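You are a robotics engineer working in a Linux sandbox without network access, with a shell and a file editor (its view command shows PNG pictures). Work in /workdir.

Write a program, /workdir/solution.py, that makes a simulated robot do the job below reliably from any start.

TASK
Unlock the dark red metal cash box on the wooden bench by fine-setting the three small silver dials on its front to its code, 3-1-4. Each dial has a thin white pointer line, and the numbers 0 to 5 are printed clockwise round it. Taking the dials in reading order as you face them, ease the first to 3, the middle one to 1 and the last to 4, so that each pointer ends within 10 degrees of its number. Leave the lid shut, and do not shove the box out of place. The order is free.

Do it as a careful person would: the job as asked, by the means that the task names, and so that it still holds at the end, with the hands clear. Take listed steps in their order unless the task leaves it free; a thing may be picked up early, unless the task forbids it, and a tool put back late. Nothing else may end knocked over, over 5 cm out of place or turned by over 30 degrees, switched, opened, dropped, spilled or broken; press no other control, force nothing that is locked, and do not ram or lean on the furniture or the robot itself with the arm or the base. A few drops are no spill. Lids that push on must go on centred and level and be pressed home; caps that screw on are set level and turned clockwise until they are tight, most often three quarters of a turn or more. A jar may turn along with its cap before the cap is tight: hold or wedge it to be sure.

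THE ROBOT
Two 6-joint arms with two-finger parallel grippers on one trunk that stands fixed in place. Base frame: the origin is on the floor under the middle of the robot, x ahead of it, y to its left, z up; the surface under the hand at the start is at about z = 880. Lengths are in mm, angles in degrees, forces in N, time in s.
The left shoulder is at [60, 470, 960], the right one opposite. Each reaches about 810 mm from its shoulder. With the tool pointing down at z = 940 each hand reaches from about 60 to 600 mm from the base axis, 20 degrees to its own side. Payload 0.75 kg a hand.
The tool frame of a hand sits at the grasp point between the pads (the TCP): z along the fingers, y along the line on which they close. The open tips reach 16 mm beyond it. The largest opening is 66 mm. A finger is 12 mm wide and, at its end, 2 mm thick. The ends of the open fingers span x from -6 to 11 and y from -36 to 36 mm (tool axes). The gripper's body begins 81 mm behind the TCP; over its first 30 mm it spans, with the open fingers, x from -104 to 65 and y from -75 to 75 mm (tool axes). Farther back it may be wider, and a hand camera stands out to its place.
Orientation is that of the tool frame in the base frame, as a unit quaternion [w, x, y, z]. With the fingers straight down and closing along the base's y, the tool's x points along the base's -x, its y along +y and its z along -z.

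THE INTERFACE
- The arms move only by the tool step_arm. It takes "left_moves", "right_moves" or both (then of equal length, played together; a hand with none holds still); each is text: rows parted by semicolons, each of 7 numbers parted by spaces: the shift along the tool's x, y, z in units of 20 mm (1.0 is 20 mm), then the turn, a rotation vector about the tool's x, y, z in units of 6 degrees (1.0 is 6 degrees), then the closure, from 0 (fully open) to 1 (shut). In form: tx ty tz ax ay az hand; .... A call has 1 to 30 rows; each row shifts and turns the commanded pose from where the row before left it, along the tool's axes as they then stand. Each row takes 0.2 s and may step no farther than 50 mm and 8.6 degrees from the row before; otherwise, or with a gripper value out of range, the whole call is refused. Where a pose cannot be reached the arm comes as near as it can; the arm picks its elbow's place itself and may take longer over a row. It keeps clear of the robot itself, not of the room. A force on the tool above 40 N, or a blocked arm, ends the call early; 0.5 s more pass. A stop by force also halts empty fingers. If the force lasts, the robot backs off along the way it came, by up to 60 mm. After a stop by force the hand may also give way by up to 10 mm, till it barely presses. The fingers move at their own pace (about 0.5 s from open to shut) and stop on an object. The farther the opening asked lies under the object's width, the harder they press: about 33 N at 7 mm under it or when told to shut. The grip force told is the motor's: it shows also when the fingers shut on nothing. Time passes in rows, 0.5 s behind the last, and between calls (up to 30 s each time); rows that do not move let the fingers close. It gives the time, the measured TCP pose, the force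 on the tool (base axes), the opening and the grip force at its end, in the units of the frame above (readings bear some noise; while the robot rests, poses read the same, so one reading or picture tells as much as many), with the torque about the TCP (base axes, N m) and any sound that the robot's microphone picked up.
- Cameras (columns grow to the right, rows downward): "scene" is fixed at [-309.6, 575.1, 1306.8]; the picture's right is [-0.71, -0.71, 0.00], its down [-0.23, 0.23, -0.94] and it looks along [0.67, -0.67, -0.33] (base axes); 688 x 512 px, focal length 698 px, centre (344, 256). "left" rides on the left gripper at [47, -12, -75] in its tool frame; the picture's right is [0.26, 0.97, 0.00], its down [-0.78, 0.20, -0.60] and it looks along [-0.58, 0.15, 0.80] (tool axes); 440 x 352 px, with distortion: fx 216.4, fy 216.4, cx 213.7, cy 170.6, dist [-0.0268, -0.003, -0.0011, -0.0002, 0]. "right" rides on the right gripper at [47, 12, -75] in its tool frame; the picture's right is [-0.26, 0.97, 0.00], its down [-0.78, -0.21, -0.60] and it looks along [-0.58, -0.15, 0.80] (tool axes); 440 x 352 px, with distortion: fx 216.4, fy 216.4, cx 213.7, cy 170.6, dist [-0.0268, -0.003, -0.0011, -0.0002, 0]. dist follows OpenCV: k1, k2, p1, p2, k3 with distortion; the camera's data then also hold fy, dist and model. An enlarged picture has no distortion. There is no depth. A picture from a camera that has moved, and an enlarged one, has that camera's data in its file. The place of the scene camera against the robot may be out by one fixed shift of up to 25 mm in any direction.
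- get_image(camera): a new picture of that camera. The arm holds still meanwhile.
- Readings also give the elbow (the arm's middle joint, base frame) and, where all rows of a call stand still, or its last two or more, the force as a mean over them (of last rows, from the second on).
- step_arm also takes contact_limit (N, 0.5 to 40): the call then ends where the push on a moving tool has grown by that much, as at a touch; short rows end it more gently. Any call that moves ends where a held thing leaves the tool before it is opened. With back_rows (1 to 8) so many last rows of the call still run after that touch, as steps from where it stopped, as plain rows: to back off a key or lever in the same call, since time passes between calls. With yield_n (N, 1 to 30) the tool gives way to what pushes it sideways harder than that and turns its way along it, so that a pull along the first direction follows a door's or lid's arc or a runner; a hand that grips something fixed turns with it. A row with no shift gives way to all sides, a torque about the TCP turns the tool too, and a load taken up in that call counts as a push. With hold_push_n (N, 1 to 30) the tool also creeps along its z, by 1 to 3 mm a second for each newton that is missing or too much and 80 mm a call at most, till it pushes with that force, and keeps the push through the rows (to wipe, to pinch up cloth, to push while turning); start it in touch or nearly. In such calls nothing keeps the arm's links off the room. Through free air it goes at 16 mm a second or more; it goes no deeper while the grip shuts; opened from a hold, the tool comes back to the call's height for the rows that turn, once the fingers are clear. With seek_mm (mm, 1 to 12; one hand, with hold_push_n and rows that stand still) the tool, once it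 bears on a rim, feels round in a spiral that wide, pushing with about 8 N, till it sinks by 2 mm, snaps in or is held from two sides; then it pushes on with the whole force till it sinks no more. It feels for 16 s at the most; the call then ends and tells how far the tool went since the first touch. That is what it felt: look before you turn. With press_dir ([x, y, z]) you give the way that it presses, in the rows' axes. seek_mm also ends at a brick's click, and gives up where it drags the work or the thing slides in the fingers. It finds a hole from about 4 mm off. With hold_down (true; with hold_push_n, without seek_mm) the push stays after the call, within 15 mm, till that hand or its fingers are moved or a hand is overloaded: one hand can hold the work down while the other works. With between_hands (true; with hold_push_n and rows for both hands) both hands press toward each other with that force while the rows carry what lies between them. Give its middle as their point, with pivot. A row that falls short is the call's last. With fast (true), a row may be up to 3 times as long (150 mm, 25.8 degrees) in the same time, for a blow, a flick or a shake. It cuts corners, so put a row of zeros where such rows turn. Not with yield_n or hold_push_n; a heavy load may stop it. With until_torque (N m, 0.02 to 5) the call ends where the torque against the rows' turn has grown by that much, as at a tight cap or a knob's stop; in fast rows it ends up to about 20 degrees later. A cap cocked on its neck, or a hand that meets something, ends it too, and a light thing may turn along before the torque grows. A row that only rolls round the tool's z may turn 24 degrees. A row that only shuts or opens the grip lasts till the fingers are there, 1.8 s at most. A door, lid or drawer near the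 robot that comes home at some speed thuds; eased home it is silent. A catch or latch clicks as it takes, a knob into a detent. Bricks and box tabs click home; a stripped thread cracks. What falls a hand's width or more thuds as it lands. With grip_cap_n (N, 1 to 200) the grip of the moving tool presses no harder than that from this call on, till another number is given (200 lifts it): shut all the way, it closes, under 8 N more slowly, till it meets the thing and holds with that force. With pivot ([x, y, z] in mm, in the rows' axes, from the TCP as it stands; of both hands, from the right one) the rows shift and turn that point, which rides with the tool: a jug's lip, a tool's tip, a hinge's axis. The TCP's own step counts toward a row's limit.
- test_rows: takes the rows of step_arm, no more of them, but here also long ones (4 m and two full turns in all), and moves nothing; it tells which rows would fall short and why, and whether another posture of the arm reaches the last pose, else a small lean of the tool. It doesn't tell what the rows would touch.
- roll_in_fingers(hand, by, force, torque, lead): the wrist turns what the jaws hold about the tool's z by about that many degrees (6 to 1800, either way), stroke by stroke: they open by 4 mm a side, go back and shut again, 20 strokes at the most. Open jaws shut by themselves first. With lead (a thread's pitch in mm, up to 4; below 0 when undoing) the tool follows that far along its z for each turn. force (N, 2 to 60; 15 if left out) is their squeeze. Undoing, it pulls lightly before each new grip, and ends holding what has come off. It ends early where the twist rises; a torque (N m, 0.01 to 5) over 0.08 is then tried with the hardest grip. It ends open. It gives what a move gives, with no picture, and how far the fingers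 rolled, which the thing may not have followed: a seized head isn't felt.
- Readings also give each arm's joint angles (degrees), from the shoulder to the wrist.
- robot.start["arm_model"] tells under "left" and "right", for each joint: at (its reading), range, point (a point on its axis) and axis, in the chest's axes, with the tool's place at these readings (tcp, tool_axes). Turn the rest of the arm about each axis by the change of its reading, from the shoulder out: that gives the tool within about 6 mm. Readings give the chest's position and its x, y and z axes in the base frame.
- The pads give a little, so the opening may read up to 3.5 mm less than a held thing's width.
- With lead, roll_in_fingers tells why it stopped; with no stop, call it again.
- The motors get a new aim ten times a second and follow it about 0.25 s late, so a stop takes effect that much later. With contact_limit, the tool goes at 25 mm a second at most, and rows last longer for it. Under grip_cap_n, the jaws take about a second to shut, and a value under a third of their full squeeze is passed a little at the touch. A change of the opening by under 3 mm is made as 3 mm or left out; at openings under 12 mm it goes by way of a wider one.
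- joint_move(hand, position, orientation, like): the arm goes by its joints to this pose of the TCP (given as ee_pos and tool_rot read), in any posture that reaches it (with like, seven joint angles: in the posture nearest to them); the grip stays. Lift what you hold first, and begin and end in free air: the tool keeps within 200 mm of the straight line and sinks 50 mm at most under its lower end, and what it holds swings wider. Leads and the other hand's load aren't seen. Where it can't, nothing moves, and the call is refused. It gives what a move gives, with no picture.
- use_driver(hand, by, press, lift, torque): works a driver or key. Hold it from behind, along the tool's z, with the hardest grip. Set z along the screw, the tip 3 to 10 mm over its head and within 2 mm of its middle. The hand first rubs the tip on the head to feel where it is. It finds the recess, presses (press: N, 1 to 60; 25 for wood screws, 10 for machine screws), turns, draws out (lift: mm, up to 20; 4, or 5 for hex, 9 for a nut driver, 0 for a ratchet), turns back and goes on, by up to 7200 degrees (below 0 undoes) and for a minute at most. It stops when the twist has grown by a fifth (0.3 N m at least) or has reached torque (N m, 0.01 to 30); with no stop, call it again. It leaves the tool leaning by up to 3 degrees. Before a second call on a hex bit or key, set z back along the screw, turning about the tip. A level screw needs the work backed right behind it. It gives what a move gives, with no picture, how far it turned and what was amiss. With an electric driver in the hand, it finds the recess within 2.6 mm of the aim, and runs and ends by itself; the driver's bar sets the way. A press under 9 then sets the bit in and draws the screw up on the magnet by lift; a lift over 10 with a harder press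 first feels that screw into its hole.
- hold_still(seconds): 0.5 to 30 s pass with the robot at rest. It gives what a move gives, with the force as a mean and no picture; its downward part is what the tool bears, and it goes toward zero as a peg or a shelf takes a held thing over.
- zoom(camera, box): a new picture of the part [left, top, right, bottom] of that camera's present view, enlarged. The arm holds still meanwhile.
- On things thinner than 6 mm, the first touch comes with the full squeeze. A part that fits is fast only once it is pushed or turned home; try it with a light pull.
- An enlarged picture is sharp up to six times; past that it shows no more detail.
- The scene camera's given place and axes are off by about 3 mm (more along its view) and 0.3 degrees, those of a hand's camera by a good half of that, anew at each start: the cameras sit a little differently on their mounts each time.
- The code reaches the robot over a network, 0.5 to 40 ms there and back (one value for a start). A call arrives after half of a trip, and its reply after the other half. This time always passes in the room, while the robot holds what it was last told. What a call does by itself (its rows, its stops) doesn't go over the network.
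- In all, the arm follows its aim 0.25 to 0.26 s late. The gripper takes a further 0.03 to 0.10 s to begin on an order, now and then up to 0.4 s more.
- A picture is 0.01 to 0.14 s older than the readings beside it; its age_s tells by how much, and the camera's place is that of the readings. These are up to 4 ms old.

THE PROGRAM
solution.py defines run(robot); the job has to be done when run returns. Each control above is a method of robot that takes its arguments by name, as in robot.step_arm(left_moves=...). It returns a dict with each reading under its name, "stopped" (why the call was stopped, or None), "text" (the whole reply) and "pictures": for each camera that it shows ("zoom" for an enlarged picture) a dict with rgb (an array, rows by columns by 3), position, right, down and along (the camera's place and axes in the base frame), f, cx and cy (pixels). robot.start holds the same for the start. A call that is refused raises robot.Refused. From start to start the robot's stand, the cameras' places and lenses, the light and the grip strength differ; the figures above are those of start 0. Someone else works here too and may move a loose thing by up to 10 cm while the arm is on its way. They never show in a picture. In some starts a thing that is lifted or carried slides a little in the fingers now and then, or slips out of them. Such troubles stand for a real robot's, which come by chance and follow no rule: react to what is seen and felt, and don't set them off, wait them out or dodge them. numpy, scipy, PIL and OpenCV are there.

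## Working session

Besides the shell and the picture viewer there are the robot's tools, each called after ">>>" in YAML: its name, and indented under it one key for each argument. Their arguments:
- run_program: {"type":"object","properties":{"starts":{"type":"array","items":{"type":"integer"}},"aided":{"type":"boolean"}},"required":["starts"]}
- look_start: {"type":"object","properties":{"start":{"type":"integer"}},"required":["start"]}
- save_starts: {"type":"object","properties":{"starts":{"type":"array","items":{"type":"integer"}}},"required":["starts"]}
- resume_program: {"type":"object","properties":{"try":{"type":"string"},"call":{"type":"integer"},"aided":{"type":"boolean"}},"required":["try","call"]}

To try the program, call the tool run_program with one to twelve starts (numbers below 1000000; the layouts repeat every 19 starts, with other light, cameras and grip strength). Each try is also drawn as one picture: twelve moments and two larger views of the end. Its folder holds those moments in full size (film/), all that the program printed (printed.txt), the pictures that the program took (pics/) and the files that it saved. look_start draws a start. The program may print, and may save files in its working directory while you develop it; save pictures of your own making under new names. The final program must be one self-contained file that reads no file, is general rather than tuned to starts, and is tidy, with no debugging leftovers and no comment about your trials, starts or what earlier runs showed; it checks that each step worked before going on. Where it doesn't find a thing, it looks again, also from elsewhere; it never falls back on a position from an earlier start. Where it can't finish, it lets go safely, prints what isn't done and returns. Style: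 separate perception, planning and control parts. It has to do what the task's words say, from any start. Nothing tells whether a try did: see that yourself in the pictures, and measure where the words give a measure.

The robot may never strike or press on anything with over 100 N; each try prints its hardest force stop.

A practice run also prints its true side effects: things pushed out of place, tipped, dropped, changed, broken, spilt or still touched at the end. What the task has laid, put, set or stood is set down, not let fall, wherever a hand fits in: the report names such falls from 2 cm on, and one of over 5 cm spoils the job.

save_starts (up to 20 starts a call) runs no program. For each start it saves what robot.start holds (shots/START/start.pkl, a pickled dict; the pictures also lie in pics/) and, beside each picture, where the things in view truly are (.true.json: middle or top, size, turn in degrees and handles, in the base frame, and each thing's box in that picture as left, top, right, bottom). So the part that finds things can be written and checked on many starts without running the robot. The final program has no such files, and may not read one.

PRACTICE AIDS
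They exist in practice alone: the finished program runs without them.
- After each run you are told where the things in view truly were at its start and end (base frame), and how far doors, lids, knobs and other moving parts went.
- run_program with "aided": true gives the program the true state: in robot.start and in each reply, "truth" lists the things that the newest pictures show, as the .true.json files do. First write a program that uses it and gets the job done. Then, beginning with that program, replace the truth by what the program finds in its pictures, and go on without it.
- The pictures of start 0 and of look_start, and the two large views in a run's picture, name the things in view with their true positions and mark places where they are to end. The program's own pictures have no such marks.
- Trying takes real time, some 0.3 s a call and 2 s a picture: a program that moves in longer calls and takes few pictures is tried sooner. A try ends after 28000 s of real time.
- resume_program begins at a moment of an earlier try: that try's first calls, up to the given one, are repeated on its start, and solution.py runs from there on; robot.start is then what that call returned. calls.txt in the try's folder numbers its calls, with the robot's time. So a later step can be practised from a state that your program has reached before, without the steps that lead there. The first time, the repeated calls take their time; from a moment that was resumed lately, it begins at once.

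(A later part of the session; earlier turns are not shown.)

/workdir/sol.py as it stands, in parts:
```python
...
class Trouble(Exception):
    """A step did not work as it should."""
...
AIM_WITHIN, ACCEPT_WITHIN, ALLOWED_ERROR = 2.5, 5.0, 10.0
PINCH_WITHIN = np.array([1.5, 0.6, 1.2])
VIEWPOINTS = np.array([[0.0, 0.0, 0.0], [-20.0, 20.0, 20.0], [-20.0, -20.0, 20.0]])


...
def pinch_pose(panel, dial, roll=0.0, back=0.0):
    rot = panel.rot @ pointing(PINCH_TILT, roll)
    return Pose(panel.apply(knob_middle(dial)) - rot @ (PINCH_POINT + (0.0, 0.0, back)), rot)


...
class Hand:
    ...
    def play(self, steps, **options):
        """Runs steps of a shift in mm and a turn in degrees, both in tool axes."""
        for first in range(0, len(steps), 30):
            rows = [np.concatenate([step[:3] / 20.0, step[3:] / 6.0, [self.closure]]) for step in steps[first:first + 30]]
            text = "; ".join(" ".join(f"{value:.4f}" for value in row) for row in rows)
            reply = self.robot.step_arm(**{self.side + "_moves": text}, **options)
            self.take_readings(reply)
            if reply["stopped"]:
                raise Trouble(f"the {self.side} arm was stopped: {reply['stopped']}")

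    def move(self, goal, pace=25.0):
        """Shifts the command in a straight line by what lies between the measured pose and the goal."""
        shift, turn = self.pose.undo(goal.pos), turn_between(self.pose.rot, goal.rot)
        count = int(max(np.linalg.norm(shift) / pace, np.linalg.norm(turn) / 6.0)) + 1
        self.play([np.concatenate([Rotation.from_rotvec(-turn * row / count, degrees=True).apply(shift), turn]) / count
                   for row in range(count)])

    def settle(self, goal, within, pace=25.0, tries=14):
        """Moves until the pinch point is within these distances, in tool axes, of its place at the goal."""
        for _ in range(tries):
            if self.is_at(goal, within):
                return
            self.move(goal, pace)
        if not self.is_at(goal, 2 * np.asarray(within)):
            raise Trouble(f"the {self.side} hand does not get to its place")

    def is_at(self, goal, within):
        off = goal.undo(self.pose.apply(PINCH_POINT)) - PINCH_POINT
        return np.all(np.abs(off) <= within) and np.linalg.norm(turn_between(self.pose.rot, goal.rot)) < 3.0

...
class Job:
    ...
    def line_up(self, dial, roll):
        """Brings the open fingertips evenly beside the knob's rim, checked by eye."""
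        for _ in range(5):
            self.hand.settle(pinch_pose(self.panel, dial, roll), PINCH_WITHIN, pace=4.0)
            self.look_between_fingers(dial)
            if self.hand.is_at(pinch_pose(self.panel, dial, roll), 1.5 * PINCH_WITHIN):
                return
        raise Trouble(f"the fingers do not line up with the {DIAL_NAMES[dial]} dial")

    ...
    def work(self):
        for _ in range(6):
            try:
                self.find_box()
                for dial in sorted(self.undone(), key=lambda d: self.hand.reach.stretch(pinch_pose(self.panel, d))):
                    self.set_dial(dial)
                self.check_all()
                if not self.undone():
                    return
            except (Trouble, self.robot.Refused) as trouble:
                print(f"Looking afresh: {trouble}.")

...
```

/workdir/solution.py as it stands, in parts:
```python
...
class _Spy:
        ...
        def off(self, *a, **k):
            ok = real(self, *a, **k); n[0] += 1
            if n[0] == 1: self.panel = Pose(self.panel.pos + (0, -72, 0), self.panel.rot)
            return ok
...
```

>>> run_program:
  starts: [4,6,5]
  aided: true

```text
start 4: the program ran to its end; ended at 243 s after 237 calls; force stops 0; side effects: none; picture: runs/009_start4/film.png
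truly, at the start (base frame, mm): craft fair cash box left wheel middle [369.0, 72.0, 920.0], turned to 100.0 degrees (shut 0.0, open 250.0); craft fair cash box middle wheel middle [369.0, 0.0, 920.0], turned to 150.0 degrees (shut 0.0, open 250.0); craft fair cash box right wheel middle [369.0, -72.0, 920.0], turned to 150.0 degrees (shut 0.0, open 250.0); cash box lid middle [459.0, 0.0, 972.0], turned to -0.0 degrees (shut 0.0, open 100.0); craft fair cash box middle [460.0, 0.0, 922.0], turned -90.0 degrees; bookplate middle [590.0, -145.0, 880.0], turned -93.0 degrees; stuffed envelope middle [580.0, -310.0, 881.0], turned -88.0 degrees; paper rosette middle [595.0, 155.0, 881.0], turned -90.0 degrees; sealing wax bead middle [673.0, -244.0, 888.0], turned -90.0 degrees; sealing wax bead middle [673.0, -270.0, 888.0], turned -90.0 degrees; paper rosette middle [595.0, 240.0, 881.0], turned -90.0 degrees; sealing wax bead middle [673.0, -296.0, 888.0], turned -90.0 degrees; wax bead dish middle [685.0, -270.0, 885.0], turned -90.0 degrees; sealing wax bead middle [697.0, -244.0, 888.0], turned -90.0 degrees; sealing wax bead middle [697.0, -270.0, 888.0], turned -90.0 degrees; sealing wax bead middle [697.0, -296.0, 888.0], turned -90.0 degrees
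truly, at the end (base frame, mm): craft fair cash box left wheel middle [367.0, 70.0, 920.0], turned to 150.0 degrees (shut 0.0, open 250.0); craft fair cash box middle wheel middle [368.0, -2.0, 920.0], turned to 50.0 degrees (shut 0.0, open 250.0); craft fair cash box right wheel middle [368.0, -74.0, 920.0], turned to 200.0 degrees (shut 0.0, open 250.0); coin roll middle [460.0, -86.0, 895.0], turned -89.0 degrees; pin back middle [580.0, 355.0, 886.0], turned -90.0 degrees; stuffed envelope middle [580.0, -310.0, 881.0], turned -88.0 degrees; coin roll middle [460.0, -56.0, 895.0], turned -89.0 degrees; cash box lid middle [458.0, -1.0, 972.0], turned to -0.0 degrees (shut 0.0, open 100.0); badge front middle [580.0, 471.0, 886.0], turned -90.0 degrees; stuffed envelope middle [580.0, -475.0, 881.0], turned -93.0 degrees; paper rosette middle [595.0, 240.0, 881.0], turned -90.0 degrees; badge parts tray middle [595.0, 440.0, 887.0], turned -90.0 degrees; pin back middle [610.0, 410.0, 886.0], turned -90.0 degrees; craft fair cash box middle [459.0, -1.0, 922.0], turned -89.0 degrees; bookplate middle [590.0, -145.0, 880.0], turned -93.0 degrees; paper rosette middle [595.0, 155.0, 881.0], turned -90.0 degrees
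truly, parts that move: craft fair cash box left wheel turns from 0 (shut) to 250 (open) degrees: 100 at the start, 100 to 151.1 on the way, 150 at the end; craft fair cash box middle wheel turns from 0 (shut) to 250 (open) degrees: 150 at the start, 50 to 150.2 on the way, 50 at the end; craft fair cash box right wheel turns from 0 (shut) to 250 (open) degrees: 150 at the start, 150 to 200.1 on the way, 200 at the end; cash box lid turns from 0 (shut) to 100 (open) degrees: -0 at the start, -0 to -0 on the way, -0 at the end; seal press ram slides from 0 (shut) to 35 (open) mm: -0.5 at the start, -0.5 to -0.5 on the way, -0.5 at the end; eyelet press ram slides from 0 (shut) to 35 (open) mm: -0.5 at the start, -0.5 to -0.5 on the way, -0.5 at the end
Looking afresh: the dials are not to be found.
Looking afresh: the right hand does not get to its place.
first dial 0 degrees from 3
middle dial 1 degrees from 1
last dial 0 degrees from 4

start 6: the program ran to its end; ended at 266 s after 269 calls; force stops 0; side effects: none; picture: runs/009_start6/film.png
truly, at the start (base frame, mm): craft fair cash box left wheel middle [319.0, 122.0, 920.0], turned to 100.0 degrees (shut 0.0, open 250.0); craft fair cash box middle wheel middle [319.0, 50.0, 920.0], turned to 150.0 degrees (shut 0.0, open 250.0); craft fair cash box right wheel middle [319.0, -22.0, 920.0], turned to 150.0 degrees (shut 0.0, open 250.0); cash box lid middle [409.0, 50.0, 972.0], turned to -0.0 degrees (shut 0.0, open 100.0); craft fair cash box middle [410.0, 50.0, 922.0], turned -90.0 degrees; paper rosette middle [545.0, 290.0, 881.0], turned -90.0 degrees; paper rosette middle [545.0, 205.0, 881.0], turned -90.0 degrees; bookplate middle [540.0, -95.0, 880.0], turned -93.0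 degrees; pin back middle [530.0, 405.0, 886.0], turned -90.0 degrees; paper rosette middle [545.0, 120.0, 881.0], turned -90.0 degrees; pin back middle [560.0, 460.0, 886.0], turned -90.0 degrees; stuffed envelope middle [530.0, -260.0, 881.0], turned -88.0 degrees; badge parts tray middle [545.0, 490.0, 887.0], turned -90.0 degrees; eyelet press lever middle [716.0, 210.0, 1200.0], turned to -0.0 degrees (shut 0.0, open 58.0); sealing wax bead middle [623.0, -194.0, 888.0], turned -90.0 degrees; eyelet press ram middle [725.0, 210.0, 967.0], slid to -0.5 (shut 0.0, open 35.0)
truly, at the end (base frame, mm): craft fair cash box left wheel middle [319.0, 126.0, 920.0], turned to 150.0 degrees (shut 0.0, open 250.0); craft fair cash box middle wheel middle [317.0, 54.0, 920.0], turned to 49.9 degrees (shut 0.0, open 250.0); craft fair cash box right wheel middle [316.0, -18.0, 920.0], turned to 200.0 degrees (shut 0.0, open 250.0); cash box lid middle [408.0, 52.0, 972.0], turned to -0.0 degrees (shut 0.0, open 100.0); pin back middle [530.0, 405.0, 886.0], turned -90.0 degrees; paper rosette middle [545.0, 290.0, 881.0], turned -90.0 degrees; stuffed envelope middle [530.0, -260.0, 881.0], turned -88.0 degrees; craft fair cash box middle [409.0, 52.0, 922.0], turned -91.0 degrees; stuffed envelope middle [530.0, -425.0, 881.0], turned -93.0 degrees; paper rosette middle [545.0, 205.0, 881.0], turned -90.0 degrees; pin back middle [560.0, 460.0, 886.0], turned -90.0 degrees; badge parts tray middle [545.0, 490.0, 887.0], turned -90.0 degrees; badge front middle [530.0, 521.0, 886.0], turned -90.0 degrees; card offcut middle [493.0, -571.0, 880.0], turned -91.0 degrees; paper rosette middle [545.0, 120.0, 881.0], turned -90.0 degrees; card offcut middle [520.0, -569.0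, 880.0], turned -94.0 degrees
truly, parts that move: craft fair cash box left wheel turns from 0 (shut) to 250 (open) degrees: 100 at the start, 98.8 to 150.1 on the way, 150 at the end; craft fair cash box middle wheel turns from 0 (shut) to 250 (open) degrees: 150 at the start, 49.9 to 150 on the way, 49.9 at the end; craft fair cash box right wheel turns from 0 (shut) to 250 (open) degrees: 150 at the start, 49.5 to 200.6 on the way, 200 at the end; cash box lid turns from 0 (shut) to 100 (open) degrees: -0 at the start, -0 to -0 on the way, -0 at the end; eyelet press lever turns from 0 (shut) to 58 (open) degrees: -0 at the start, -0 to -0 on the way, -0 at the end; eyelet press ram slides from 0 (shut) to 35 (open) mm: -0.5 at the start, -0.5 to -0.5 on the way, -0.5 at the end; seal press ram slides from 0 (shut) to 35 (open) mm: -0.5 at the start, -0.5 to -0.5 on the way, -0.5 at the end
Looking afresh: the last dial cannot be read where it was.
Looking afresh: the left hand does not get to its place.
first dial 0 degrees from 3
middle dial 0 degrees from 1
last dial 0 degrees from 4

start 5: the program ran to its end; ended at 135 s after 118 calls; force stops 0; side effects: none; picture: runs/009_start5/film.png
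truly, at the start (base frame, mm): craft fair cash box left wheel middle [369.0, 122.0, 920.0], turned to 100.0 degrees (shut 0.0, open 250.0); craft fair cash box middle wheel middle [369.0, 50.0, 920.0], turned to 150.0 degrees (shut 0.0, open 250.0); craft fair cash box right wheel middle [369.0, -22.0, 920.0], turned to 150.0 degrees (shut 0.0, open 250.0); cash box lid middle [459.0, 50.0, 972.0], turned to -0.0 degrees (shut 0.0, open 100.0); pin back middle [580.0, 405.0, 886.0], turned -90.0 degrees; paper rosette middle [595.0, 290.0, 881.0], turned -90.0 degrees; craft fair cash box middle [460.0, 50.0, 922.0], turned -90.0 degrees; paper rosette middle [595.0, 205.0, 881.0], turned -90.0 degrees; pin back middle [610.0, 460.0, 886.0], turned -90.0 degrees; badge parts tray middle [595.0, 490.0, 887.0], turned -90.0 degrees; badge front middle [580.0, 521.0, 886.0], turned -90.0 degrees; paper rosette middle [595.0, 120.0, 881.0], turned -90.0 degrees; bookplate middle [590.0, -95.0, 880.0], turned -93.0 degrees; eyelet press lever middle [766.0, 210.0, 1200.0], turned to -0.0 degrees (shut 0.0, open 58.0); stuffed envelope middle [580.0, -260.0, 881.0], turned -88.0 degrees; eyelet press ram middle [775.0, 210.0, 967.0], slid to -0.5 (shut 0.0, open 35.0)
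truly, at the end (base frame, mm): craft fair cash box left wheel middle [369.0, 122.0, 920.0], turned to 150.0 degrees (shut 0.0, open 250.0); craft fair cash box middle wheel middle [369.0, 50.0, 920.0], turned to 50.0 degrees (shut 0.0, open 250.0); craft fair cash box right wheel middle [369.0, -22.0, 920.0], turned to 199.7 degrees (shut 0.0, open 250.0); cash box lid middle [459.0, 50.0, 972.0], turned to -0.0 degrees (shut 0.0, open 100.0); craft fair cash box middle [460.0, 50.0, 922.0], turned -90.0 degrees; pin back middle [580.0, 405.0, 886.0], turned -90.0 degrees; stuffed envelope middle [580.0, -260.0, 881.0], turned -88.0 degrees; stuffed envelope middle [580.0, -425.0, 881.0], turned -93.0 degrees; paper rosette middle [595.0, 290.0, 881.0], turned -90.0 degrees; paper rosette middle [595.0, 205.0, 881.0], turned -90.0 degrees; card offcut middle [543.0, -571.0, 880.0], turned -91.0 degrees; badge front middle [580.0, 521.0, 886.0], turned -90.0 degrees; badge parts tray middle [595.0, 490.0, 887.0], turned -90.0 degrees; pin back middle [610.0, 460.0, 886.0], turned -90.0 degrees; card offcut middle [570.0, -569.0, 880.0], turned -94.0 degrees
truly, parts that move: craft fair cash box left wheel turns from 0 (shut) to 250 (open) degrees: 100 at the start, 99.1 to 150 on the way, 150 at the end; craft fair cash box middle wheel turns from 0 (shut) to 250 (open) degrees: 150 at the start, 50 to 150 on the way, 50 at the end; craft fair cash box right wheel turns from 0 (shut) to 250 (open) degrees: 150 at the start, 150 to 200.7 on the way, 199.7 at the end; cash box lid turns from 0 (shut) to 100 (open) degrees: -0 at the start, -0 to -0 on the way, -0 at the end; eyelet press lever turns from 0 (shut) to 58 (open) degrees: -0 at the start, -0 to -0 on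 the way, -0 at the end; eyelet press ram slides from 0 (shut) to 35 (open) mm: -0.5 at the start, -0.5 to -0.5 on the way, -0.5 at the end; seal press ram slides from 0 (shut) to 35 (open) mm: -0.5 at the start, -0.5 to -0.5 on the way, -0.5 at the end
first dial 0 degrees from 3
middle dial 1 degrees from 1
last dial 0 degrees from 4
```

```bash
cd /workdir && python3 - <<'E'
import re
for s in (4,6):
    L=open(f'runs/009_start{s}/log.txt').read().split('\n')
    last=None
    for i,l in enumerate(L):
        m=re.search(r'box (\[.*?\]) (\S+)',l)
        if m:
            if last and m.groups()!=last: print(s,i,l[:120])
            last=m.groups()
    # long runs of moves
    run=0
    for i,l in enumerate(L):
        if re.match(r'\d+ [\d.]+ [lr] ',l): run+=1
        else:
            if run>8: print(s,'run',run,'ends at',i)
            run=0
E
```

```text
4 202 158 zoom right box [459.0, -1.0, 922.0] -90.0 tilt 0 dials [100.0, 68.7, 200.0]
4 259 203 zoom right box [459.0, -1.0, 922.0] -89.0 tilt 0 dials [121.7, 50.1, 200.0]
4 run 18 ends at 126
4 run 9 ends at 169
4 run 11 ends at 188
4 run 12 ends at 241
4 run 11 ends at 254
6 121 91 zoom left box [410.0, 51.0, 922.0] -90.0 tilt 0 dials [100.0, 150.0, 74.7]
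6 134 101 zoom left box [409.0, 52.0, 922.0] -91.0 tilt 0 dials [100.0, 150.0, 100.3]
6 run 18 ends at 189
6 run 9 ends at 209
```

```bash
cd /workdir && sed -n 100,132p runs/009_start4/log.txt | cut -c1-210; echo ....; sed -n 170,206p runs/009_start4/log.txt | cut -c1-210
```

```text
   LOOK 1 True knob in tool [-0.9  1.3 69. ] moved [3.5 1.3 0.6] rot [-1.9  2.3  1.9]
   READ 1 -100.0 0
74 82.2 r 2 [0. 0. 0.] [0. 0. 0.] 0.3636 -> [301.0, -4.7, 942.8] F [-2.2, -19.3, 1.7] w 42.0 0.1 j [81.5, 30.8, 0.0, 87.7, -66.0, 68.8, 109.1]  
75 83.5 r 4 [-3.1  0.9 38.3] [-0.1 -0.1 14.2] 0.3636 -> [332.9, -3.9, 925.0] F [-6.1, -18.0, 1.8] w 42.0 0.1 j [77.7, 33.6, 0.0, 86.5, -67.7, 65.1, 122.7]  
76 zoom right box [460.0, 0.0, 922.0] -90.0 tilt 0 dials [100.0, 150.0, 200.1]
   LOOK 1 True knob in tool [-3.3  1.6 32.2] moved [1.6 0.1 2. ] rot [-1.6  2.2  1.8]
77 85.3 r 6 [-4.7  1.5 22.2] [-0.3 -0.4  0.9] 0.3636 -> [355.2, -2.5, 917.6] F [-5.4, -18.3, 2.6] w 42.0 0.1 j [75.2, 35.4, 0.0, 85.0, -69.1, 62.9, 123.6]  
78 zoom right box [460.0, 0.0, 922.0] -90.0 tilt 0 dials [100.0, 150.0, 200.1]
   LOOK 1 True knob in tool [-0.1 -1.1  9.2] moved [ 0.8 -0.8  1.2] rot [-1.6  2.   2.4]
79 86.2 r 1 [-1.6 -1.2 -0.8] [-0.6 -0.  -0.6] 0.3636 -> [356.0, -0.1, 918.1] F [1.2, 7.7, 2.4] w 42.0 0.1 j [75.1, 35.4, 0.0, 85.0, -69.5, 62.3, 123.5]  
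80 87.1 r 2 [-1.3 -3.7 -1.3] [ 0.  -0.1 -0.4] 0.3636 -> [355.3, -4.0, 912.7] F [2.7, 14.6, -1.7] w 42.0 0.1 j [75.1, 35.4, 0.0, 86.1, -69.8, 62.1, 123.6]  
81 88.0 r 2 [-5.4  1.1 -3.3] [-0.2 -0.2  0.5] 0.3636 -> [355.6, -4.5, 912.8] F [3.0, 9.2, -4.8] w 42.0 0.0 j [75.1, 35.4, 0.0, 86.1, -69.8, 62.1, 123.5]  
82 88.9 r 2 [-5.1  1.6 -3.5] [-0.2 -0.2  0.5] 0.3636 -> [355.9, -5.1, 914.0] F [3.9, 12.7, -7.7] w 42.0 0.0 j [75.1, 35.3, 0.0, 86.1, -69.8, 62.3, 123.3]  
83 89.8 r 2 [-3.8  1.9 -3.1] [-0.4  0.   0.6] 0.3636 -> [355.6, -4.9, 920.8] F [4.7, 21.3, -6.1] w 42.0 0.1 j [75.1, 34.4, 0.0, 86.3, -69.8, 62.2, 123.5]  
84 90.5 r 1 [1.8 0.6 0.5] [ 0.  0. -0.] 0.3636 -> [355.6, -4.8, 920.9] F [2.8, 11.9, -5.3] w 42.0 0.1 j [75.1, 34.4, 0.0, 86.3, -69.9, 62.2, 123.6]  
85 91.2 r 1 [1.8 0.4 0.6] [ 0.1  0.  -0.1] 0.3636 -> [354.9, -4.5, 921.1] F [1.7, -2.4, -3.7] w 42.0 0.2 j [75.2, 34.4, 0.0, 86.3, -69.9, 62.2, 123.8]  
86 92.0 r 1 [1.6 0.2 1.3] [ 0.1  0.  -0.3] 0.3636 -> [354.8, -3.9, 921.7] F [-1.5, -10.3, -3.5] w 42.0 0.0 j [75.2, 34.4, 0.0, 86.2, -69.9, 62.3, 123.9]  
87 92.7 r 1 [ 1.9 -0.5  1.7] [ 0.2  0.1 -0.5] 0.3636 -> [354.8, -4.1, 922.5] F [-1.8, -6.9, -2.4] w 42.0 0.0 j [75.2, 34.4, 0.0, 86.1, -69.9, 62.4, 123.3]  
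88 93.4 r 1 [ 2.7 -0.5  2. ] [0.1 0.3 0.1] 0.3636 -> [354.4, -4.2, 922.1] F [-3.3, -13.8, -0.4] w 42.0 0.0 j [75.2, 34.4, 0.0, 86.1, -69.6, 62.4, 123.3]  
89 94.1 r 1 [ 2.1 -0.3  2.2] [-0.1  0.  -0.2] 0.3636 -> [355.1, -3.2, 922.3] F [-5.2, -13.4, 1.4] w 42.0 0.1 j [75.2, 34.4, 0.0, 86.0, -69.6, 62.2, 123.5]  
90 94.8 r 1 [ 2.4 -1.4  1.7] [ 0.2 -0.1 -0.4] 0.3636 -> [355.6, -2.2, 923.0] F [-2.6, -4.5, 2.6] w 42.0 0.0 j [75.1, 34.4, 0.0, 85.9, -69.9, 62.0, 123.7]  
91 95.7 r 2 [ 3.1 -2.5  1.6] [ 0.5 -0.  -0.5] 0.3636 -> [356.2, -1.8, 921.7] F [0.6, -0.3, 5.6] w 42.0 0.0 j [75.1, 34.6, 0.0, 86.0, -70.2, 61.9, 123.9]  
92 96.5 r 1 [ 2.2 -2.7  0.4] [ 0.6  0.2 -0.4] 0.3636 -> [355.4, -5.1, 917.3] F [-1.3, -10.1, 2.4] w 42.0 0.0 j [75.1, 35.0, 0.0, 86.0, -69.6, 62.6, 123.2]  
93 98.2 r 6 [  0.    0.  -55.2] [0. 0. 0.] 0.3636 -> [309.3, -5.5, 927.0] F [3.9, 18.3, -6.2] w 42.0 0.0 j [80.6, 32.8, 0.0, 87.6, -66.7, 68.0, 122.7]  
94 99.7 r 2 [0. 0. 0.] [0. 0. 0.] 0.0 -> [309.0, -5.8, 926.6] F [-1.2, -7.0, -0.4] w 65.9 0.0 j [80.6, 32.8, 0.0, 87.6, -66.5, 68.0, 122.6]  
95 101.4 r 6 [-126.2   20.9  -75.2] [0. 0. 0.] 0.0 -> [307.7, -7.7, 1069.8] F [1.4, -0.4, -8.3] w 65.9 0.0 j [80.7, 23.0, 0.0, 75.0, -60.3, 78.2, 100.9]  
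96 102.7 r 4 [ 59.1  -0.5 -69.1] [ 1.2 18.5 -8.7] 0.0 -> [216.2, -2.7, 1068.8] F [-0.1, -3.4, -9.1] w 65.9 0.1 j [87.2, 22.1, 0.0, 67.5, -41.7, 88.4, 87.8]  
97 get_image right box [460.0, 0.0, 922.0] -90.0 tilt 0 dials [100.0, 150.0, 200.1]
   SPOT 13 [366.   6. 912.]
98 zoom right box [460.0, 0.0, 922.0] -90.0 tilt 0 dials [100.0, 150.0, 200.1]
99 105.6 r 10 [ 40.5   4.6 142.9] [ -1.8 -17.5  -2.9] 0.0 -> [296.4, 6.6, 967.7] F [-1.2, 3.4, 5.8] w 65.9 0.1 j [81.9, 28.7, 0.0, 85.6, -64.4, 68.0, 108.0]  
100 106.5 r 2 [17.9 -3.9 13.9] [ 1.2 -0.6 -2.5] 0.0 -> [300.1, 4.0, 944.2] F [0.6, 3.5, 4.9] w 65.9 0.0 j [81.6, 31.0, 0.0, 87.0, -66.4, 67.4, 109.3]  
101 zoom right box [460.0, 0.0, 922.0] -90.0 tilt 0 dials [100.0, 150.0, 200.1]
....
132 zoom right box [460.0, 0.0, 922.0] -90.0 tilt 0 dials [100.0, 122.5, 200.1]
   LOOK 1 True knob in tool [-0.2 -0.   9.3] moved [ 0.1 -0.3  0.2] rot [-1.7  2.1  2.4]
133 137.1 r 2 [0. 0. 0.] [0. 0. 0.] 1.0 -> [354.3, -3.1, 917.4] F [-1.1, -7.7, 1.9] w 25.4 9.9 j [75.2, 34.9, 0.0, 86.0, -69.6, 62.1, 123.1]  
134 139.7 r 7 [0. 0. 0.] [  0.    0.  -27.4] 1.0 -> [353.9, -3.6, 917.1] F [0.2, 2.6, 4.0] w 25.2 10.2 j [75.3, 34.9, 0.0, 85.9, -69.4, 62.3, 95.6]  
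135 140.8 r 2 [0. 0. 0.] [0. 0. 0.] 0.3636 -> [353.7, -2.9, 916.8] F [-1.3, -8.6, 3.2] w 42.2 0.1 j [75.3, 34.9, 0.0, 85.9, -69.4, 62.1, 95.6]  ['heard: click']
136 zoom right box [460.0, 0.0, 922.0] -90.0 tilt 0 dials [100.0, 99.9, 200.0]
   LOOK 1 True knob in tool [-1.3 -0.9  9.8] moved [ 0.1  0.2 -0.2] rot [-1.9  2.3  2.5]
   READ 1 -50.0 0
137 142.7 r 5 [-2.8 -1.  -0.2] [ 0.1 -0.1 27.6] 0.3636 -> [353.8, -3.2, 916.7] F [-1.5, -5.7, 2.4] w 42.2 0.1 j [75.3, 34.9, 0.0, 85.9, -69.3, 62.2, 122.6]  
138 143.4 r 1 [-3.   0.1 -0.3] [ 0.  -0.1  0.5] 0.3636 -> [354.2, -3.9, 916.6] F [-2.4, -10.3, -0.8] w 42.2 0.0 j [75.2, 34.9, 0.0, 85.9, -69.3, 62.4, 122.8]  
139 144.1 r 1 [-2.7  0.8 -0.7] [-0.3 -0.   0.4] 0.3636 -> [355.4, -4.3, 916.8] F [0.1, 4.4, -1.5] w 42.2 0.0 j [75.0, 34.9, 0.0, 85.9, -69.2, 62.2, 123.0]  
140 144.8 r 1 [-1.9  1.  -1.6] [-0.1 -0.1  0. ] 0.3636 -> [355.4, -4.3, 916.9] F [0.1, 1.0, -3.9] w 42.2 0.1 j [75.0, 34.9, 0.0, 85.9, -69.2, 62.2, 122.9]  
141 145.5 r 1 [-1.8  1.  -1.6] [-0.1 -0.2  0. ] 0.3636 -> [355.5, -4.8, 917.3] F [-1.7, -5.9, -4.2] w 42.2 0.0 j [75.0, 34.9, 0.0, 85.9, -69.2, 62.4, 122.7]  
142 146.2 r 1 [-1.3  1.4 -1.5] [-0.4 -0.1  0.3] 0.3636 -> [356.7, -3.6, 919.2] F [3.0, 11.2, -4.2] w 42.2 0.0 j [75.0, 34.9, 0.0, 85.8, -69.7, 62.3, 123.2]  
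143 146.9 r 1 [ 0.7 -0.2 -1.6] [ 0.1  0.4 -0.1] 0.3636 -> [355.1, -2.3, 919.5] F [4.2, 14.5, -4.9] w 42.2 0.1 j [75.2, 34.9, 0.0, 85.8, -69.9, 62.2, 123.3]  
144 147.7 r 1 [-0.1 -1.4 -0. ] [ 0.3  0.3 -0. ] 0.3636 -> [354.0, -3.2, 917.4] F [3.7, 9.6, -5.3] w 42.2 0.1 j [75.2, 34.9, 0.0, 85.8, -69.1, 62.2, 122.7]  
145 148.4 r 1 [-2.3 -0.  -0.1] [-0.1 -0.2  0.1] 0.3636 -> [353.7, -3.5, 917.1] F [3.3, 10.4, -5.8] w 42.2 0.0 j [75.2, 34.8, 0.0, 85.8, -68.9, 62.3, 122.4]  
146 149.1 r 1 [-2.6  0.3 -0. ] [-0.1 -0.3  0.4] 0.3636 -> [354.1, -4.1, 917.9] F [2.5, 7.6, -6.7] w 42.2 0.0 j [75.2, 34.8, 0.0, 85.8, -69.0, 62.5, 122.8]  
147 149.8 r 1 [-1.6  0.8  0. ] [-0.4 -0.3 -0.1] 0.3636 -> [354.8, -3.2, 919.9] F [4.3, 20.0, -4.9] w 42.2 0.2 j [75.2, 34.7, 0.0, 85.8, -69.4, 62.3, 122.9]  
148 zoom right box [460.0, 0.0, 922.0] -90.0 tilt 0 dials [100.0, 99.9, 200.0]
   LOOK 1 True knob in tool [ 1.3 -0.6 10. ] moved [-0.2 -0.1  0.7] rot [-1.6  2.1  2.6]
149 152.0 r 2 [0. 0. 0.] [0. 0. 0.] 1.0 -> [355.4, -3.9, 920.4] F [2.8, 8.0, -2.0] w 25.6 9.9 j [75.1, 34.6, 0.0, 85.8, -69.4, 62.3, 122.8]  
150 154.3 r 8 [0. 0. 0.] [  0.    0.  -28.2] 1.0 -> [355.9, -3.0, 921.3] F [2.0, 5.2, -0.9] w 25.4 9.4 j [75.1, 34.6, 0.0, 85.8, -69.7, 62.1, 95.0]  
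151 155.8 r 2 [0. 0. 0.] [0. 0. 0.] 0.3636 -> [355.9, -3.0, 921.2] F [0.8, -0.2, 0.8] w 42.4 0.0 j [75.1, 34.6, 0.0, 85.8, -69.6, 62.1, 94.8]  
152 zoom right box [460.0, 0.0, 922.0] -90.0 tilt 0 dials [100.0, 79.8, 200.0]
   LOOK 1 True knob in tool [3.7 0.2 9.7] moved [-0.2 -0.4 -0.5] rot [-1.8  2.3  2.5]
   READ 1 -30.0 0
153 157.4 r 4 [ 2.2 -0.7 -0.3] [ 0.2  0.3 22.5] 0.3636 -> [355.1, -4.5, 920.1] F [1.1, 2.8, -6.4] w 42.4 0.1 j [75.1, 34.5, 0.0, 85.9, -69.0, 62.4, 116.5]  
154 zoom right box [460.0, 0.0, 922.0] -90.0 tilt 0 dials [100.0, 79.8, 200.0]
   LOOK 1 True knob in tool [2.8 0.1 9.5] moved [-0.6 -0.3 -0.4] rot [-1.4  2.1  2.2]
155 159.8 r 2 [0. 0. 0.] [0. 0. 0.] 1.0 -> [355.0, -4.4, 920.7] F [5.3, 16.9, -1.0] w 25.6 9.9 j [75.1, 34.5, 0.0, 85.9, -69.1, 62.4, 117.1]  
156 161.3 r 5 [0. 0. 0.] [  0.   0. -17.] 1.0 -> [355.3, -4.1, 921.6] F [4.1, 8.0, -0.2] w 25.6 9.6 j [75.1, 34.4, 0.0, 85.9, -69.4, 62.3, 100.8]  
157 163.3 r 2 [0. 0. 0.] [0. 0. 0.] 0.3636 -> [355.3, -4.1, 921.5] F [1.0, 0.5, 0.6] w 41.6 0.0 j [75.1, 34.4, 0.0, 85.9, -69.4, 62.3, 100.8]  
158 zoom right box [459.0, -1.0, 922.0] -90.0 tilt 0 dials [100.0, 68.7, 200.0]
   LOOK 1 True knob in tool [3.8 0.2 9.9] moved [ 0.1 -0.4  0.4] rot [-1.8  2.1  2.5]
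   READ 1 -19.0 0
159 164.9 r 4 [ 2.3 -0.6 -0.1] [-0.2 -0.1 18.5] 0.3636 -> [354.9, -4.8, 920.5] F [4.8, 18.7, -3.7] w 41.6 0.0 j [75.1, 34.4, 0.0, 86.1, -69.4, 62.3, 119.0]  
```

```bash
cd /workdir && sed -n 108,138p runs/009_start6/log.txt | cut -c1-210; echo ....; sed -n 166,194p runs/009_start6/log.txt | cut -c1-210
```

```text
79 79.4 l 1 [-0.7 -1.1 -1.1] [ 0.3 -0.1  0. ] 0.3636 -> [316.6, -0.4, 915.4] F [-2.6, 9.5, 3.3] w 42.2 0.0 j [79.7, 36.9, 0.0, 81.4, -62.9, 70.9, 121.7]  
80 zoom left box [410.0, 50.0, 922.0] -90.0 tilt 0 dials [100.0, 150.0, 50.0]
   LOOK 2 True knob in tool [-0.  -1.2  9.1] moved [ 1.1 -0.8  1.2] rot [3.4 4.4 2.5]
81 80.3 l 1 [-1.5 -1.1 -0.9] [ 0.1  0.  -0.2] 0.3636 -> [316.8, -0.8, 916.1] F [-3.2, 15.6, 0.4] w 42.2 0.0 j [79.7, 36.9, 0.0, 81.3, -62.9, 70.9, 121.6]  
82 81.0 l 1 [-0.9 -0.6 -0.7] [-0.   0.  -0.2] 0.3636 -> [317.0, -2.5, 918.1] F [-3.8, 17.0, 0.4] w 42.2 0.2 j [79.7, 36.9, 0.0, 80.9, -62.9, 70.9, 121.4]  
83 81.8 l 1 [0.5 1.4 0.3] [-0.3 -0.   0.1] 0.3636 -> [317.0, -2.6, 918.2] F [-0.6, 4.2, 1.9] w 42.2 0.1 j [79.7, 36.9, 0.0, 80.8, -62.9, 70.9, 121.5]  
84 82.5 l 1 [0.5 1.5 0.4] [-0.2  0.   0.2] 0.3636 -> [317.0, -2.6, 918.1] F [1.6, -2.9, 2.6] w 42.2 0.1 j [79.7, 36.9, 0.0, 80.8, -62.9, 70.9, 121.7]  
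85 83.2 l 1 [0.4 1.5 0.3] [-0.2  0.   0.3] 0.3636 -> [316.9, -2.4, 917.8] F [1.1, -3.2, 1.4] w 42.2 0.1 j [79.7, 36.9, 0.0, 80.8, -62.9, 70.9, 121.7]  
86 84.0 l 1 [0.2 1.2 0.2] [-0.2 -0.1  0.3] 0.3636 -> [316.9, -1.2, 917.6] F [1.7, -1.4, 1.9] w 42.2 0.1 j [79.7, 36.9, 0.0, 80.9, -62.9, 71.2, 121.2]  
87 zoom left box [410.0, 50.0, 922.0] -90.0 tilt 0 dials [100.0, 150.0, 50.0]
   LOOK 2 True knob in tool [1.8 0.1 9.9] moved [-0.1  0.1  0.1] rot [3.4 4.4 2.5]
88 86.3 l 2 [0. 0. 0.] [0. 0. 0.] 1.0 -> [316.7, -1.0, 917.1] F [1.4, -5.6, 3.6] w 25.2 9.9 j [79.7, 37.0, 0.0, 81.1, -63.2, 71.2, 121.7]  
89 88.7 l 8 [0. 0. 0.] [ 0.   0.  28.2] 1.0 -> [317.1, -0.9, 917.1] F [3.4, 1.1, -0.2] w 25.5 11.2 j [79.7, 37.0, 0.0, 81.2, -63.2, 71.1, 93.6]  
90 89.8 l 2 [0. 0. 0.] [0. 0. 0.] 0.3636 -> [316.5, -0.4, 916.4] F [2.4, -7.1, 2.1] w 42.5 0.0 j [79.7, 37.0, 0.0, 81.2, -63.0, 71.2, 93.4]  
91 zoom left box [410.0, 51.0, 922.0] -90.0 tilt 0 dials [100.0, 150.0, 74.7]
   LOOK 2 True knob in tool [ 0.6 -0.4  9.2] moved [-0.4  0.8  0.2] rot [3.3 4.5 2.2]
   READ 2 125.0 0
92 91.6 l 5 [-0.9  0.3 -0.8] [  0.5   0.4 -28.4] 0.3636 -> [315.3, 0.6, 913.1] F [1.3, -3.5, -0.3] w 42.5 0.1 j [79.7, 37.0, 0.0, 81.5, -62.6, 70.9, 120.8]  
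93 92.5 l 2 [-4.1 -1.6 -1.7] [ 0.6 -0.1 -1.1] 0.3636 -> [315.5, -0.4, 913.1] F [1.0, -14.1, -1.7] w 42.5 0.0 j [79.7, 37.0, 0.0, 81.6, -62.7, 70.6, 122.0]  
94 93.4 l 2 [-4.2 -0.6 -1.8] [ 0.4 -0.1  0. ] 0.3636 -> [315.7, 0.2, 911.7] F [2.7, -20.0, -5.4] w 42.5 0.1 j [79.7, 36.9, 0.0, 81.9, -62.9, 70.5, 122.1]  
95 94.3 l 2 [-5.1 -1.4 -2.7] [ 0.3 -0.1 -0.2] 0.3636 -> [316.0, 0.8, 915.3] F [0.4, -11.2, -7.0] w 42.5 0.0 j [79.7, 36.5, 0.0, 82.1, -63.0, 70.4, 121.4]  
96 95.1 l 1 [-1.8 -1.4 -1.1] [ 0.1  0.1 -0.7] 0.3636 -> [316.7, -0.2, 918.4] F [2.0, -18.7, -5.3] w 42.5 0.0 j [79.6, 36.2, 0.0, 82.1, -63.3, 70.4, 121.9]  
97 zoom left box [410.0, 51.0, 922.0] -90.0 tilt 0 dials [100.0, 150.0, 74.7]
   LOOK 2 True knob in tool [2.3 0.7 9.9] moved [-0.1  0.5  0.1] rot [3.3 4.5 2.2]
98 97.3 l 2 [0. 0. 0.] [0. 0. 0.] 1.0 -> [316.4, -0.0, 918.8] F [1.9, -6.3, -2.6] w 25.5 9.5 j [79.6, 36.1, 0.0, 82.1, -63.1, 70.3, 122.1]  
99 99.4 l 8 [0. 0. 0.] [ 0.   0.  28.2] 1.0 -> [317.7, -0.4, 919.8] F [2.9, -16.0, -0.3] w 25.5 9.9 j [79.5, 36.0, 0.0, 82.0, -63.3, 70.2, 94.8]  
100 100.6 l 2 [0. 0. 0.] [0. 0. 0.] 0.3636 -> [317.6, -0.2, 919.7] F [1.2, -18.8, -5.3] w 41.4 0.1 j [79.5, 36.0, 0.0, 82.1, -63.3, 70.1, 94.2]  ['heard: click']
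101 zoom left box [409.0, 52.0, 922.0] -91.0 tilt 0 dials [100.0, 150.0, 100.3]
   LOOK 2 True knob in tool [ 4.5 -0.2  9. ] moved [-1.   0.8  0.1] rot [3.3 4.4 2. ]
   READ 2 100.0 0
102 102.4 l 5 [ 3.   1.1 -1. ] [ -0.3   0.2 -27.4] 0.3636 -> [317.2, 1.3, 919.7] F [5.0, -17.8, -4.4] w 41.4 0.1 j [79.5, 36.0, 0.0, 82.2, -63.0, 70.5, 121.3]  
....
123 123.9 l 2 [0. 0. 0.] [0. 0. 0.] 1.0 -> [313.6, 1.7, 916.2] F [2.2, 7.1, -0.7] w 25.5 10.5 j [79.8, 35.6, 0.0, 83.3, -63.1, 69.5, 122.2]  
124 126.0 l 8 [0. 0. 0.] [ 0.   0.  28.2] 1.0 -> [313.7, 1.6, 916.7] F [1.1, -4.8, -0.6] w 25.5 10.5 j [79.8, 35.6, 0.0, 83.3, -63.0, 69.6, 94.3]  
125 127.1 l 2 [0. 0. 0.] [0. 0. 0.] 0.3636 -> [313.6, 1.5, 917.0] F [-0.5, -2.6, -5.7] w 41.4 0.1 j [79.8, 35.5, 0.0, 83.3, -63.0, 69.6, 93.6]  
126 zoom left box [409.0, 52.0, 922.0] -91.0 tilt 0 dials [100.0, 150.0, 174.0]
   LOOK 2 True knob in tool [ 0.3  0.1 10.3] moved [-0.2 -0.7  0.3] rot [3.4 4.4 1.6]
   READ 2 26.0 0
127 128.9 l 5 [-1.   0.6  0.3] [ -0.3  -0.4 -29. ] 0.3636 -> [314.3, 1.5, 919.5] F [0.1, 2.4, -4.3] w 41.4 0.0 j [79.8, 35.5, 0.0, 83.0, -63.2, 70.0, 122.2]  
128 129.7 l 1 [1.3 0.8 1. ] [-0.2  0.  -0.2] 0.3636 -> [314.7, 1.5, 920.5] F [0.2, -1.5, -1.3] w 41.4 0.0 j [79.8, 35.5, 0.0, 83.0, -63.4, 70.1, 123.0]  
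129 130.4 l 1 [2.3 1.  1.2] [-0.2  0.2  0.6] 0.3636 -> [314.6, 1.6, 920.4] F [0.4, 0.2, -3.3] w 41.4 0.0 j [79.8, 35.5, 0.0, 83.0, -63.4, 70.1, 123.0]  
130 131.1 l 1 [2.2 0.9 1.2] [-0.1  0.1  0.6] 0.3636 -> [314.2, 1.4, 920.0] F [0.9, -6.1, -1.0] w 41.4 0.1 j [79.8, 35.5, 0.0, 83.0, -63.2, 70.0, 122.5]  
131 131.9 l 1 [1.6 0.9 1.4] [-0.1 -0.1  0.2] 0.3636 -> [314.4, 0.9, 920.3] F [0.6, -2.0, 0.8] w 41.4 0.0 j [79.8, 35.5, 0.0, 83.0, -63.4, 69.9, 122.8]  
132 132.6 l 1 [1.8 1.5 1.4] [-0.2 -0.   0.4] 0.3636 -> [314.3, 1.1, 920.1] F [0.9, -6.1, 2.0] w 41.4 0.2 j [79.8, 35.5, 0.0, 83.0, -63.4, 69.9, 122.6]  
133 133.4 l 1 [1.7 1.2 1.3] [-0.2  0.   0.2] 0.3636 -> [314.0, 3.3, 917.4] F [0.3, -7.9, 2.1] w 41.4 0.0 j [79.8, 35.5, 0.0, 83.5, -63.4, 69.9, 122.7]  
134 134.1 l 1 [-0.3 -1.4  0. ] [ 0.1 -0.1 -0.1] 0.3636 -> [314.0, 3.4, 917.2] F [-1.9, 11.0, 1.1] w 41.4 0.0 j [79.8, 35.5, 0.0, 83.6, -63.4, 69.9, 122.8]  
135 134.8 l 1 [-0.4 -1.5 -0.1] [ 0.1 -0.1 -0.1] 0.3636 -> [314.0, 3.4, 917.3] F [-2.1, 11.4, 0.9] w 41.4 0.1 j [79.8, 35.5, 0.0, 83.5, -63.4, 69.9, 122.8]  
136 135.5 l 1 [-0.3 -1.5 -0. ] [ 0.1 -0.1 -0.1] 0.3636 -> [314.8, 1.2, 920.4] F [-3.1, 18.5, 0.2] w 41.4 0.1 j [79.8, 35.5, 0.0, 82.9, -63.4, 70.0, 122.2]  
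137 136.3 l 1 [2.2 1.3 1.1] [-0.1  0.  -0.1] 0.3636 -> [314.7, 1.0, 919.6] F [-1.0, 8.3, 2.3] w 41.4 0.1 j [79.8, 35.6, 0.0, 82.9, -63.4, 70.1, 122.3]  
138 137.0 l 1 [1.4 1.3 0.7] [-0.1  0.  -0.1] 0.3636 -> [314.7, 1.1, 918.6] F [-2.2, 5.6, 4.7] w 41.4 0.0 j [79.8, 35.8, 0.0, 82.9, -63.4, 70.1, 122.6]  
139 137.7 l 1 [0.6 1.1 0.2] [-0.1  0.1 -0. ] 0.3636 -> [314.7, 1.1, 918.5] F [-0.6, -4.1, 4.5] w 41.4 0.0 j [79.8, 35.8, 0.0, 82.9, -63.4, 70.0, 122.9]  
140 138.4 l 1 [0.5 1.1 0.2] [0.  0.1 0.4] 0.3636 -> [314.3, 3.2, 915.8] F [1.2, -6.6, 3.1] w 41.4 0.1 j [79.8, 35.8, 0.0, 83.3, -63.4, 70.0, 123.1]  
141 140.2 l 6 [  0.    0.  -55.1] [0. 0. 0.] 0.3636 -> [269.3, 2.8, 923.9] F [1.3, 0.3, -9.1] w 41.4 0.3 j [85.1, 34.8, 0.0, 83.5, -60.8, 75.6, 122.4]  
142 141.3 l 2 [0. 0. 0.] [0. 0. 0.] 0.0 -> [269.0, 2.7, 925.7] F [0.9, 3.5, -7.2] w 65.5 0.0 j [85.2, 34.7, 0.0, 83.2, -60.7, 76.0, 122.2]  
143 143.0 l 6 [-125.1  -17.2  -79.6] [0. 0. 0.] 0.0 -> [268.1, 4.4, 1073.4] F [1.1, 1.1, -7.2] w 65.5 0.1 j [85.3, 25.7, 0.0, 69.0, -57.9, 88.0, 101.9]  
144 144.5 l 5 [ 57.   79.4 -64.9] [ 2.9 17.1 11. ] 0.0 -> [173.8, 72.8, 1073.6] F [-0.2, -18.6, 5.4] w 65.5 0.1 j [92.6, 7.2, 0.0, 87.9, -41.4, 87.3, 96.4]  
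145 get_image left box [409.0, 52.0, 922.0] -91.0 tilt 0 dials [100.0, 150.0, 174.0]
146 zoom left box [409.0, 52.0, 922.0] -91.0 tilt 0 dials [100.0, 150.0, 174.0]
147 147.9 l 12 [ 55.1 -70.3 148.5] [ -1.1 -15.4   5.2] 0.0 -> [243.8, 6.6, 942.1] F [-1.7, 16.9, 1.7] w 65.5 0.1 j [87.8, 28.9, 0.0, 89.2, -60.4, 72.6, 109.1]  
148 148.6 l 1 [ 5.9 -3.3  8.4] [-0.7 -0.5  0.4] 0.0 -> [247.3, 4.0, 932.7] F [-1.4, 16.2, 1.7] w 65.5 0.0 j [87.6, 30.6, 0.0, 88.6, -61.3, 72.6, 109.8]  
149 zoom left box [409.0, 52.0, 922.0] -91.0 tilt 0 dials [100.0, 150.0, 174.0]
```

```bash
cd /workdir && python3 - <<'E'
s=open('sol.py').read()
old=s[s.index("    def settle("):s.index("    def is_at(")]
new='''    def settle(self, goal, within, pace):
        """Moves until the pinch point is within these distances, in tool axes, of its place at the goal.

        The joints stick and slip, so it may end one slip farther off.
        """
        for _ in range(14):
            if self.is_at(goal, within):
                return
            self.move(goal, pace)
        if not self.is_at(goal, within + JOINT_SLIP):
            raise Trouble(f"the {self.side} hand does not get to its place")

'''
s=s.replace(old,new)
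s=s.replace("""PINCH_WITHIN = np.array([1.5, 0.6, 1.2])
""","""PINCH_WITHIN = np.array([1.5, 0.6, 1.2])
JOINT_SLIP = 6.0
""")
s=s.replace("""            rows = [np.concatenate([step[:3] / 20.0, step[3:] / 6.0, [self.closure]]) for step in steps[first:first + 30]]
""","""            rows = [[*step[:3] / 20.0, *step[3:] / 6.0, self.closure] for step in steps[first:first + 30]]
""")
s=s.replace("""        for _ in range(5):
            self.hand.settle(pinch_pose(self.panel, dial, roll), PINCH_WITHIN""","""        for _ in range(6):
            self.hand.settle(pinch_pose(self.panel, dial, roll), PINCH_WITHIN""")
open('sol.py','w').write(s)
E
awk 'length>120{print FILENAME": "FNR": "length}' sol.py; cp sol.py solution.py; python3 -c "import solution"; grep -nE "open\(|truth|DBG|pickle" solution.py; diff sol_v8.py solution.py
```

```text
25,26c25,26
< DIAL_HEIGHT = 40.0
< DIAL_FEET = np.array([[0.0, 72.0, 0.0], [0.0, 0.0, 0.0], [0.0, -72.0, 0.0]])
---
> DIAL_HEIGHT, DIAL_SPACING = 40.0, 72.0
> DIAL_FEET = np.outer([1, 0, -1], [0.0, DIAL_SPACING, 0.0])
32d31
< DBG = []
210c209,210
<         if np.cross(rays[1], left)[2] < 0 or np.abs(np.linalg.norm(np.diff(rough, axis=0), axis=1) - 72).max() > 35:
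---
>         gaps = np.linalg.norm(np.diff(rough, axis=0), axis=1)
>         if np.cross(rays[1], left)[2] < 0 or np.abs(gaps / DIAL_SPACING - 1).max() > 0.5:
294d293
<     DBG.append(score.max() / rival)
336a336
> EASY_STRETCH = 0.94
343a344
> JOINT_SLIP = 6.0
362c363,364
<     return [np.array([x, y, BENCH_Z + DIAL_HEIGHT]) for x in (330.0, 450.0) for y in (20.0, 170.0, 320.0, -130.0, -280.0)]
---
>     """A grid over the part of the bench that the hands reach, each row from its middle outward."""
>     return [np.array([x, y, BENCH_Z + DIAL_HEIGHT]) for x in (330, 450) for y in (0, 150, 300, -150, -300)]
418c420
<             rows = [np.concatenate([step[:3] / 20.0, step[3:] / 6.0, [self.closure]]) for step in steps[first:first + 30]]
---
>             rows = [[*step[:3] / 20.0, *step[3:] / 6.0, self.closure] for step in steps[first:first + 30]]
432,434c434,439
<     def settle(self, goal, within, pace=25.0, tries=14):
<         """Moves until the pinch point is within these distances, in tool axes, of its place at the goal."""
<         for _ in range(tries):
---
>     def settle(self, goal, within, pace):
>         """Moves until the pinch point is within these distances, in tool axes, of its place at the goal.
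> 
>         The joints stick and slip, so it may end one slip farther off.
>         """
>         for _ in range(14):
438c443
<         if not self.is_at(goal, 2 * np.asarray(within)):
---
>         if not self.is_at(goal, within + JOINT_SLIP):
496c501
<         if self.hand and self.hand.reach.stretch(goal) < 0.94:
---
>         if self.hand and self.hand.reach.stretch(goal) < EASY_STRETCH:
589c594
<         for _ in range(5):
---
>         for _ in range(6):
```

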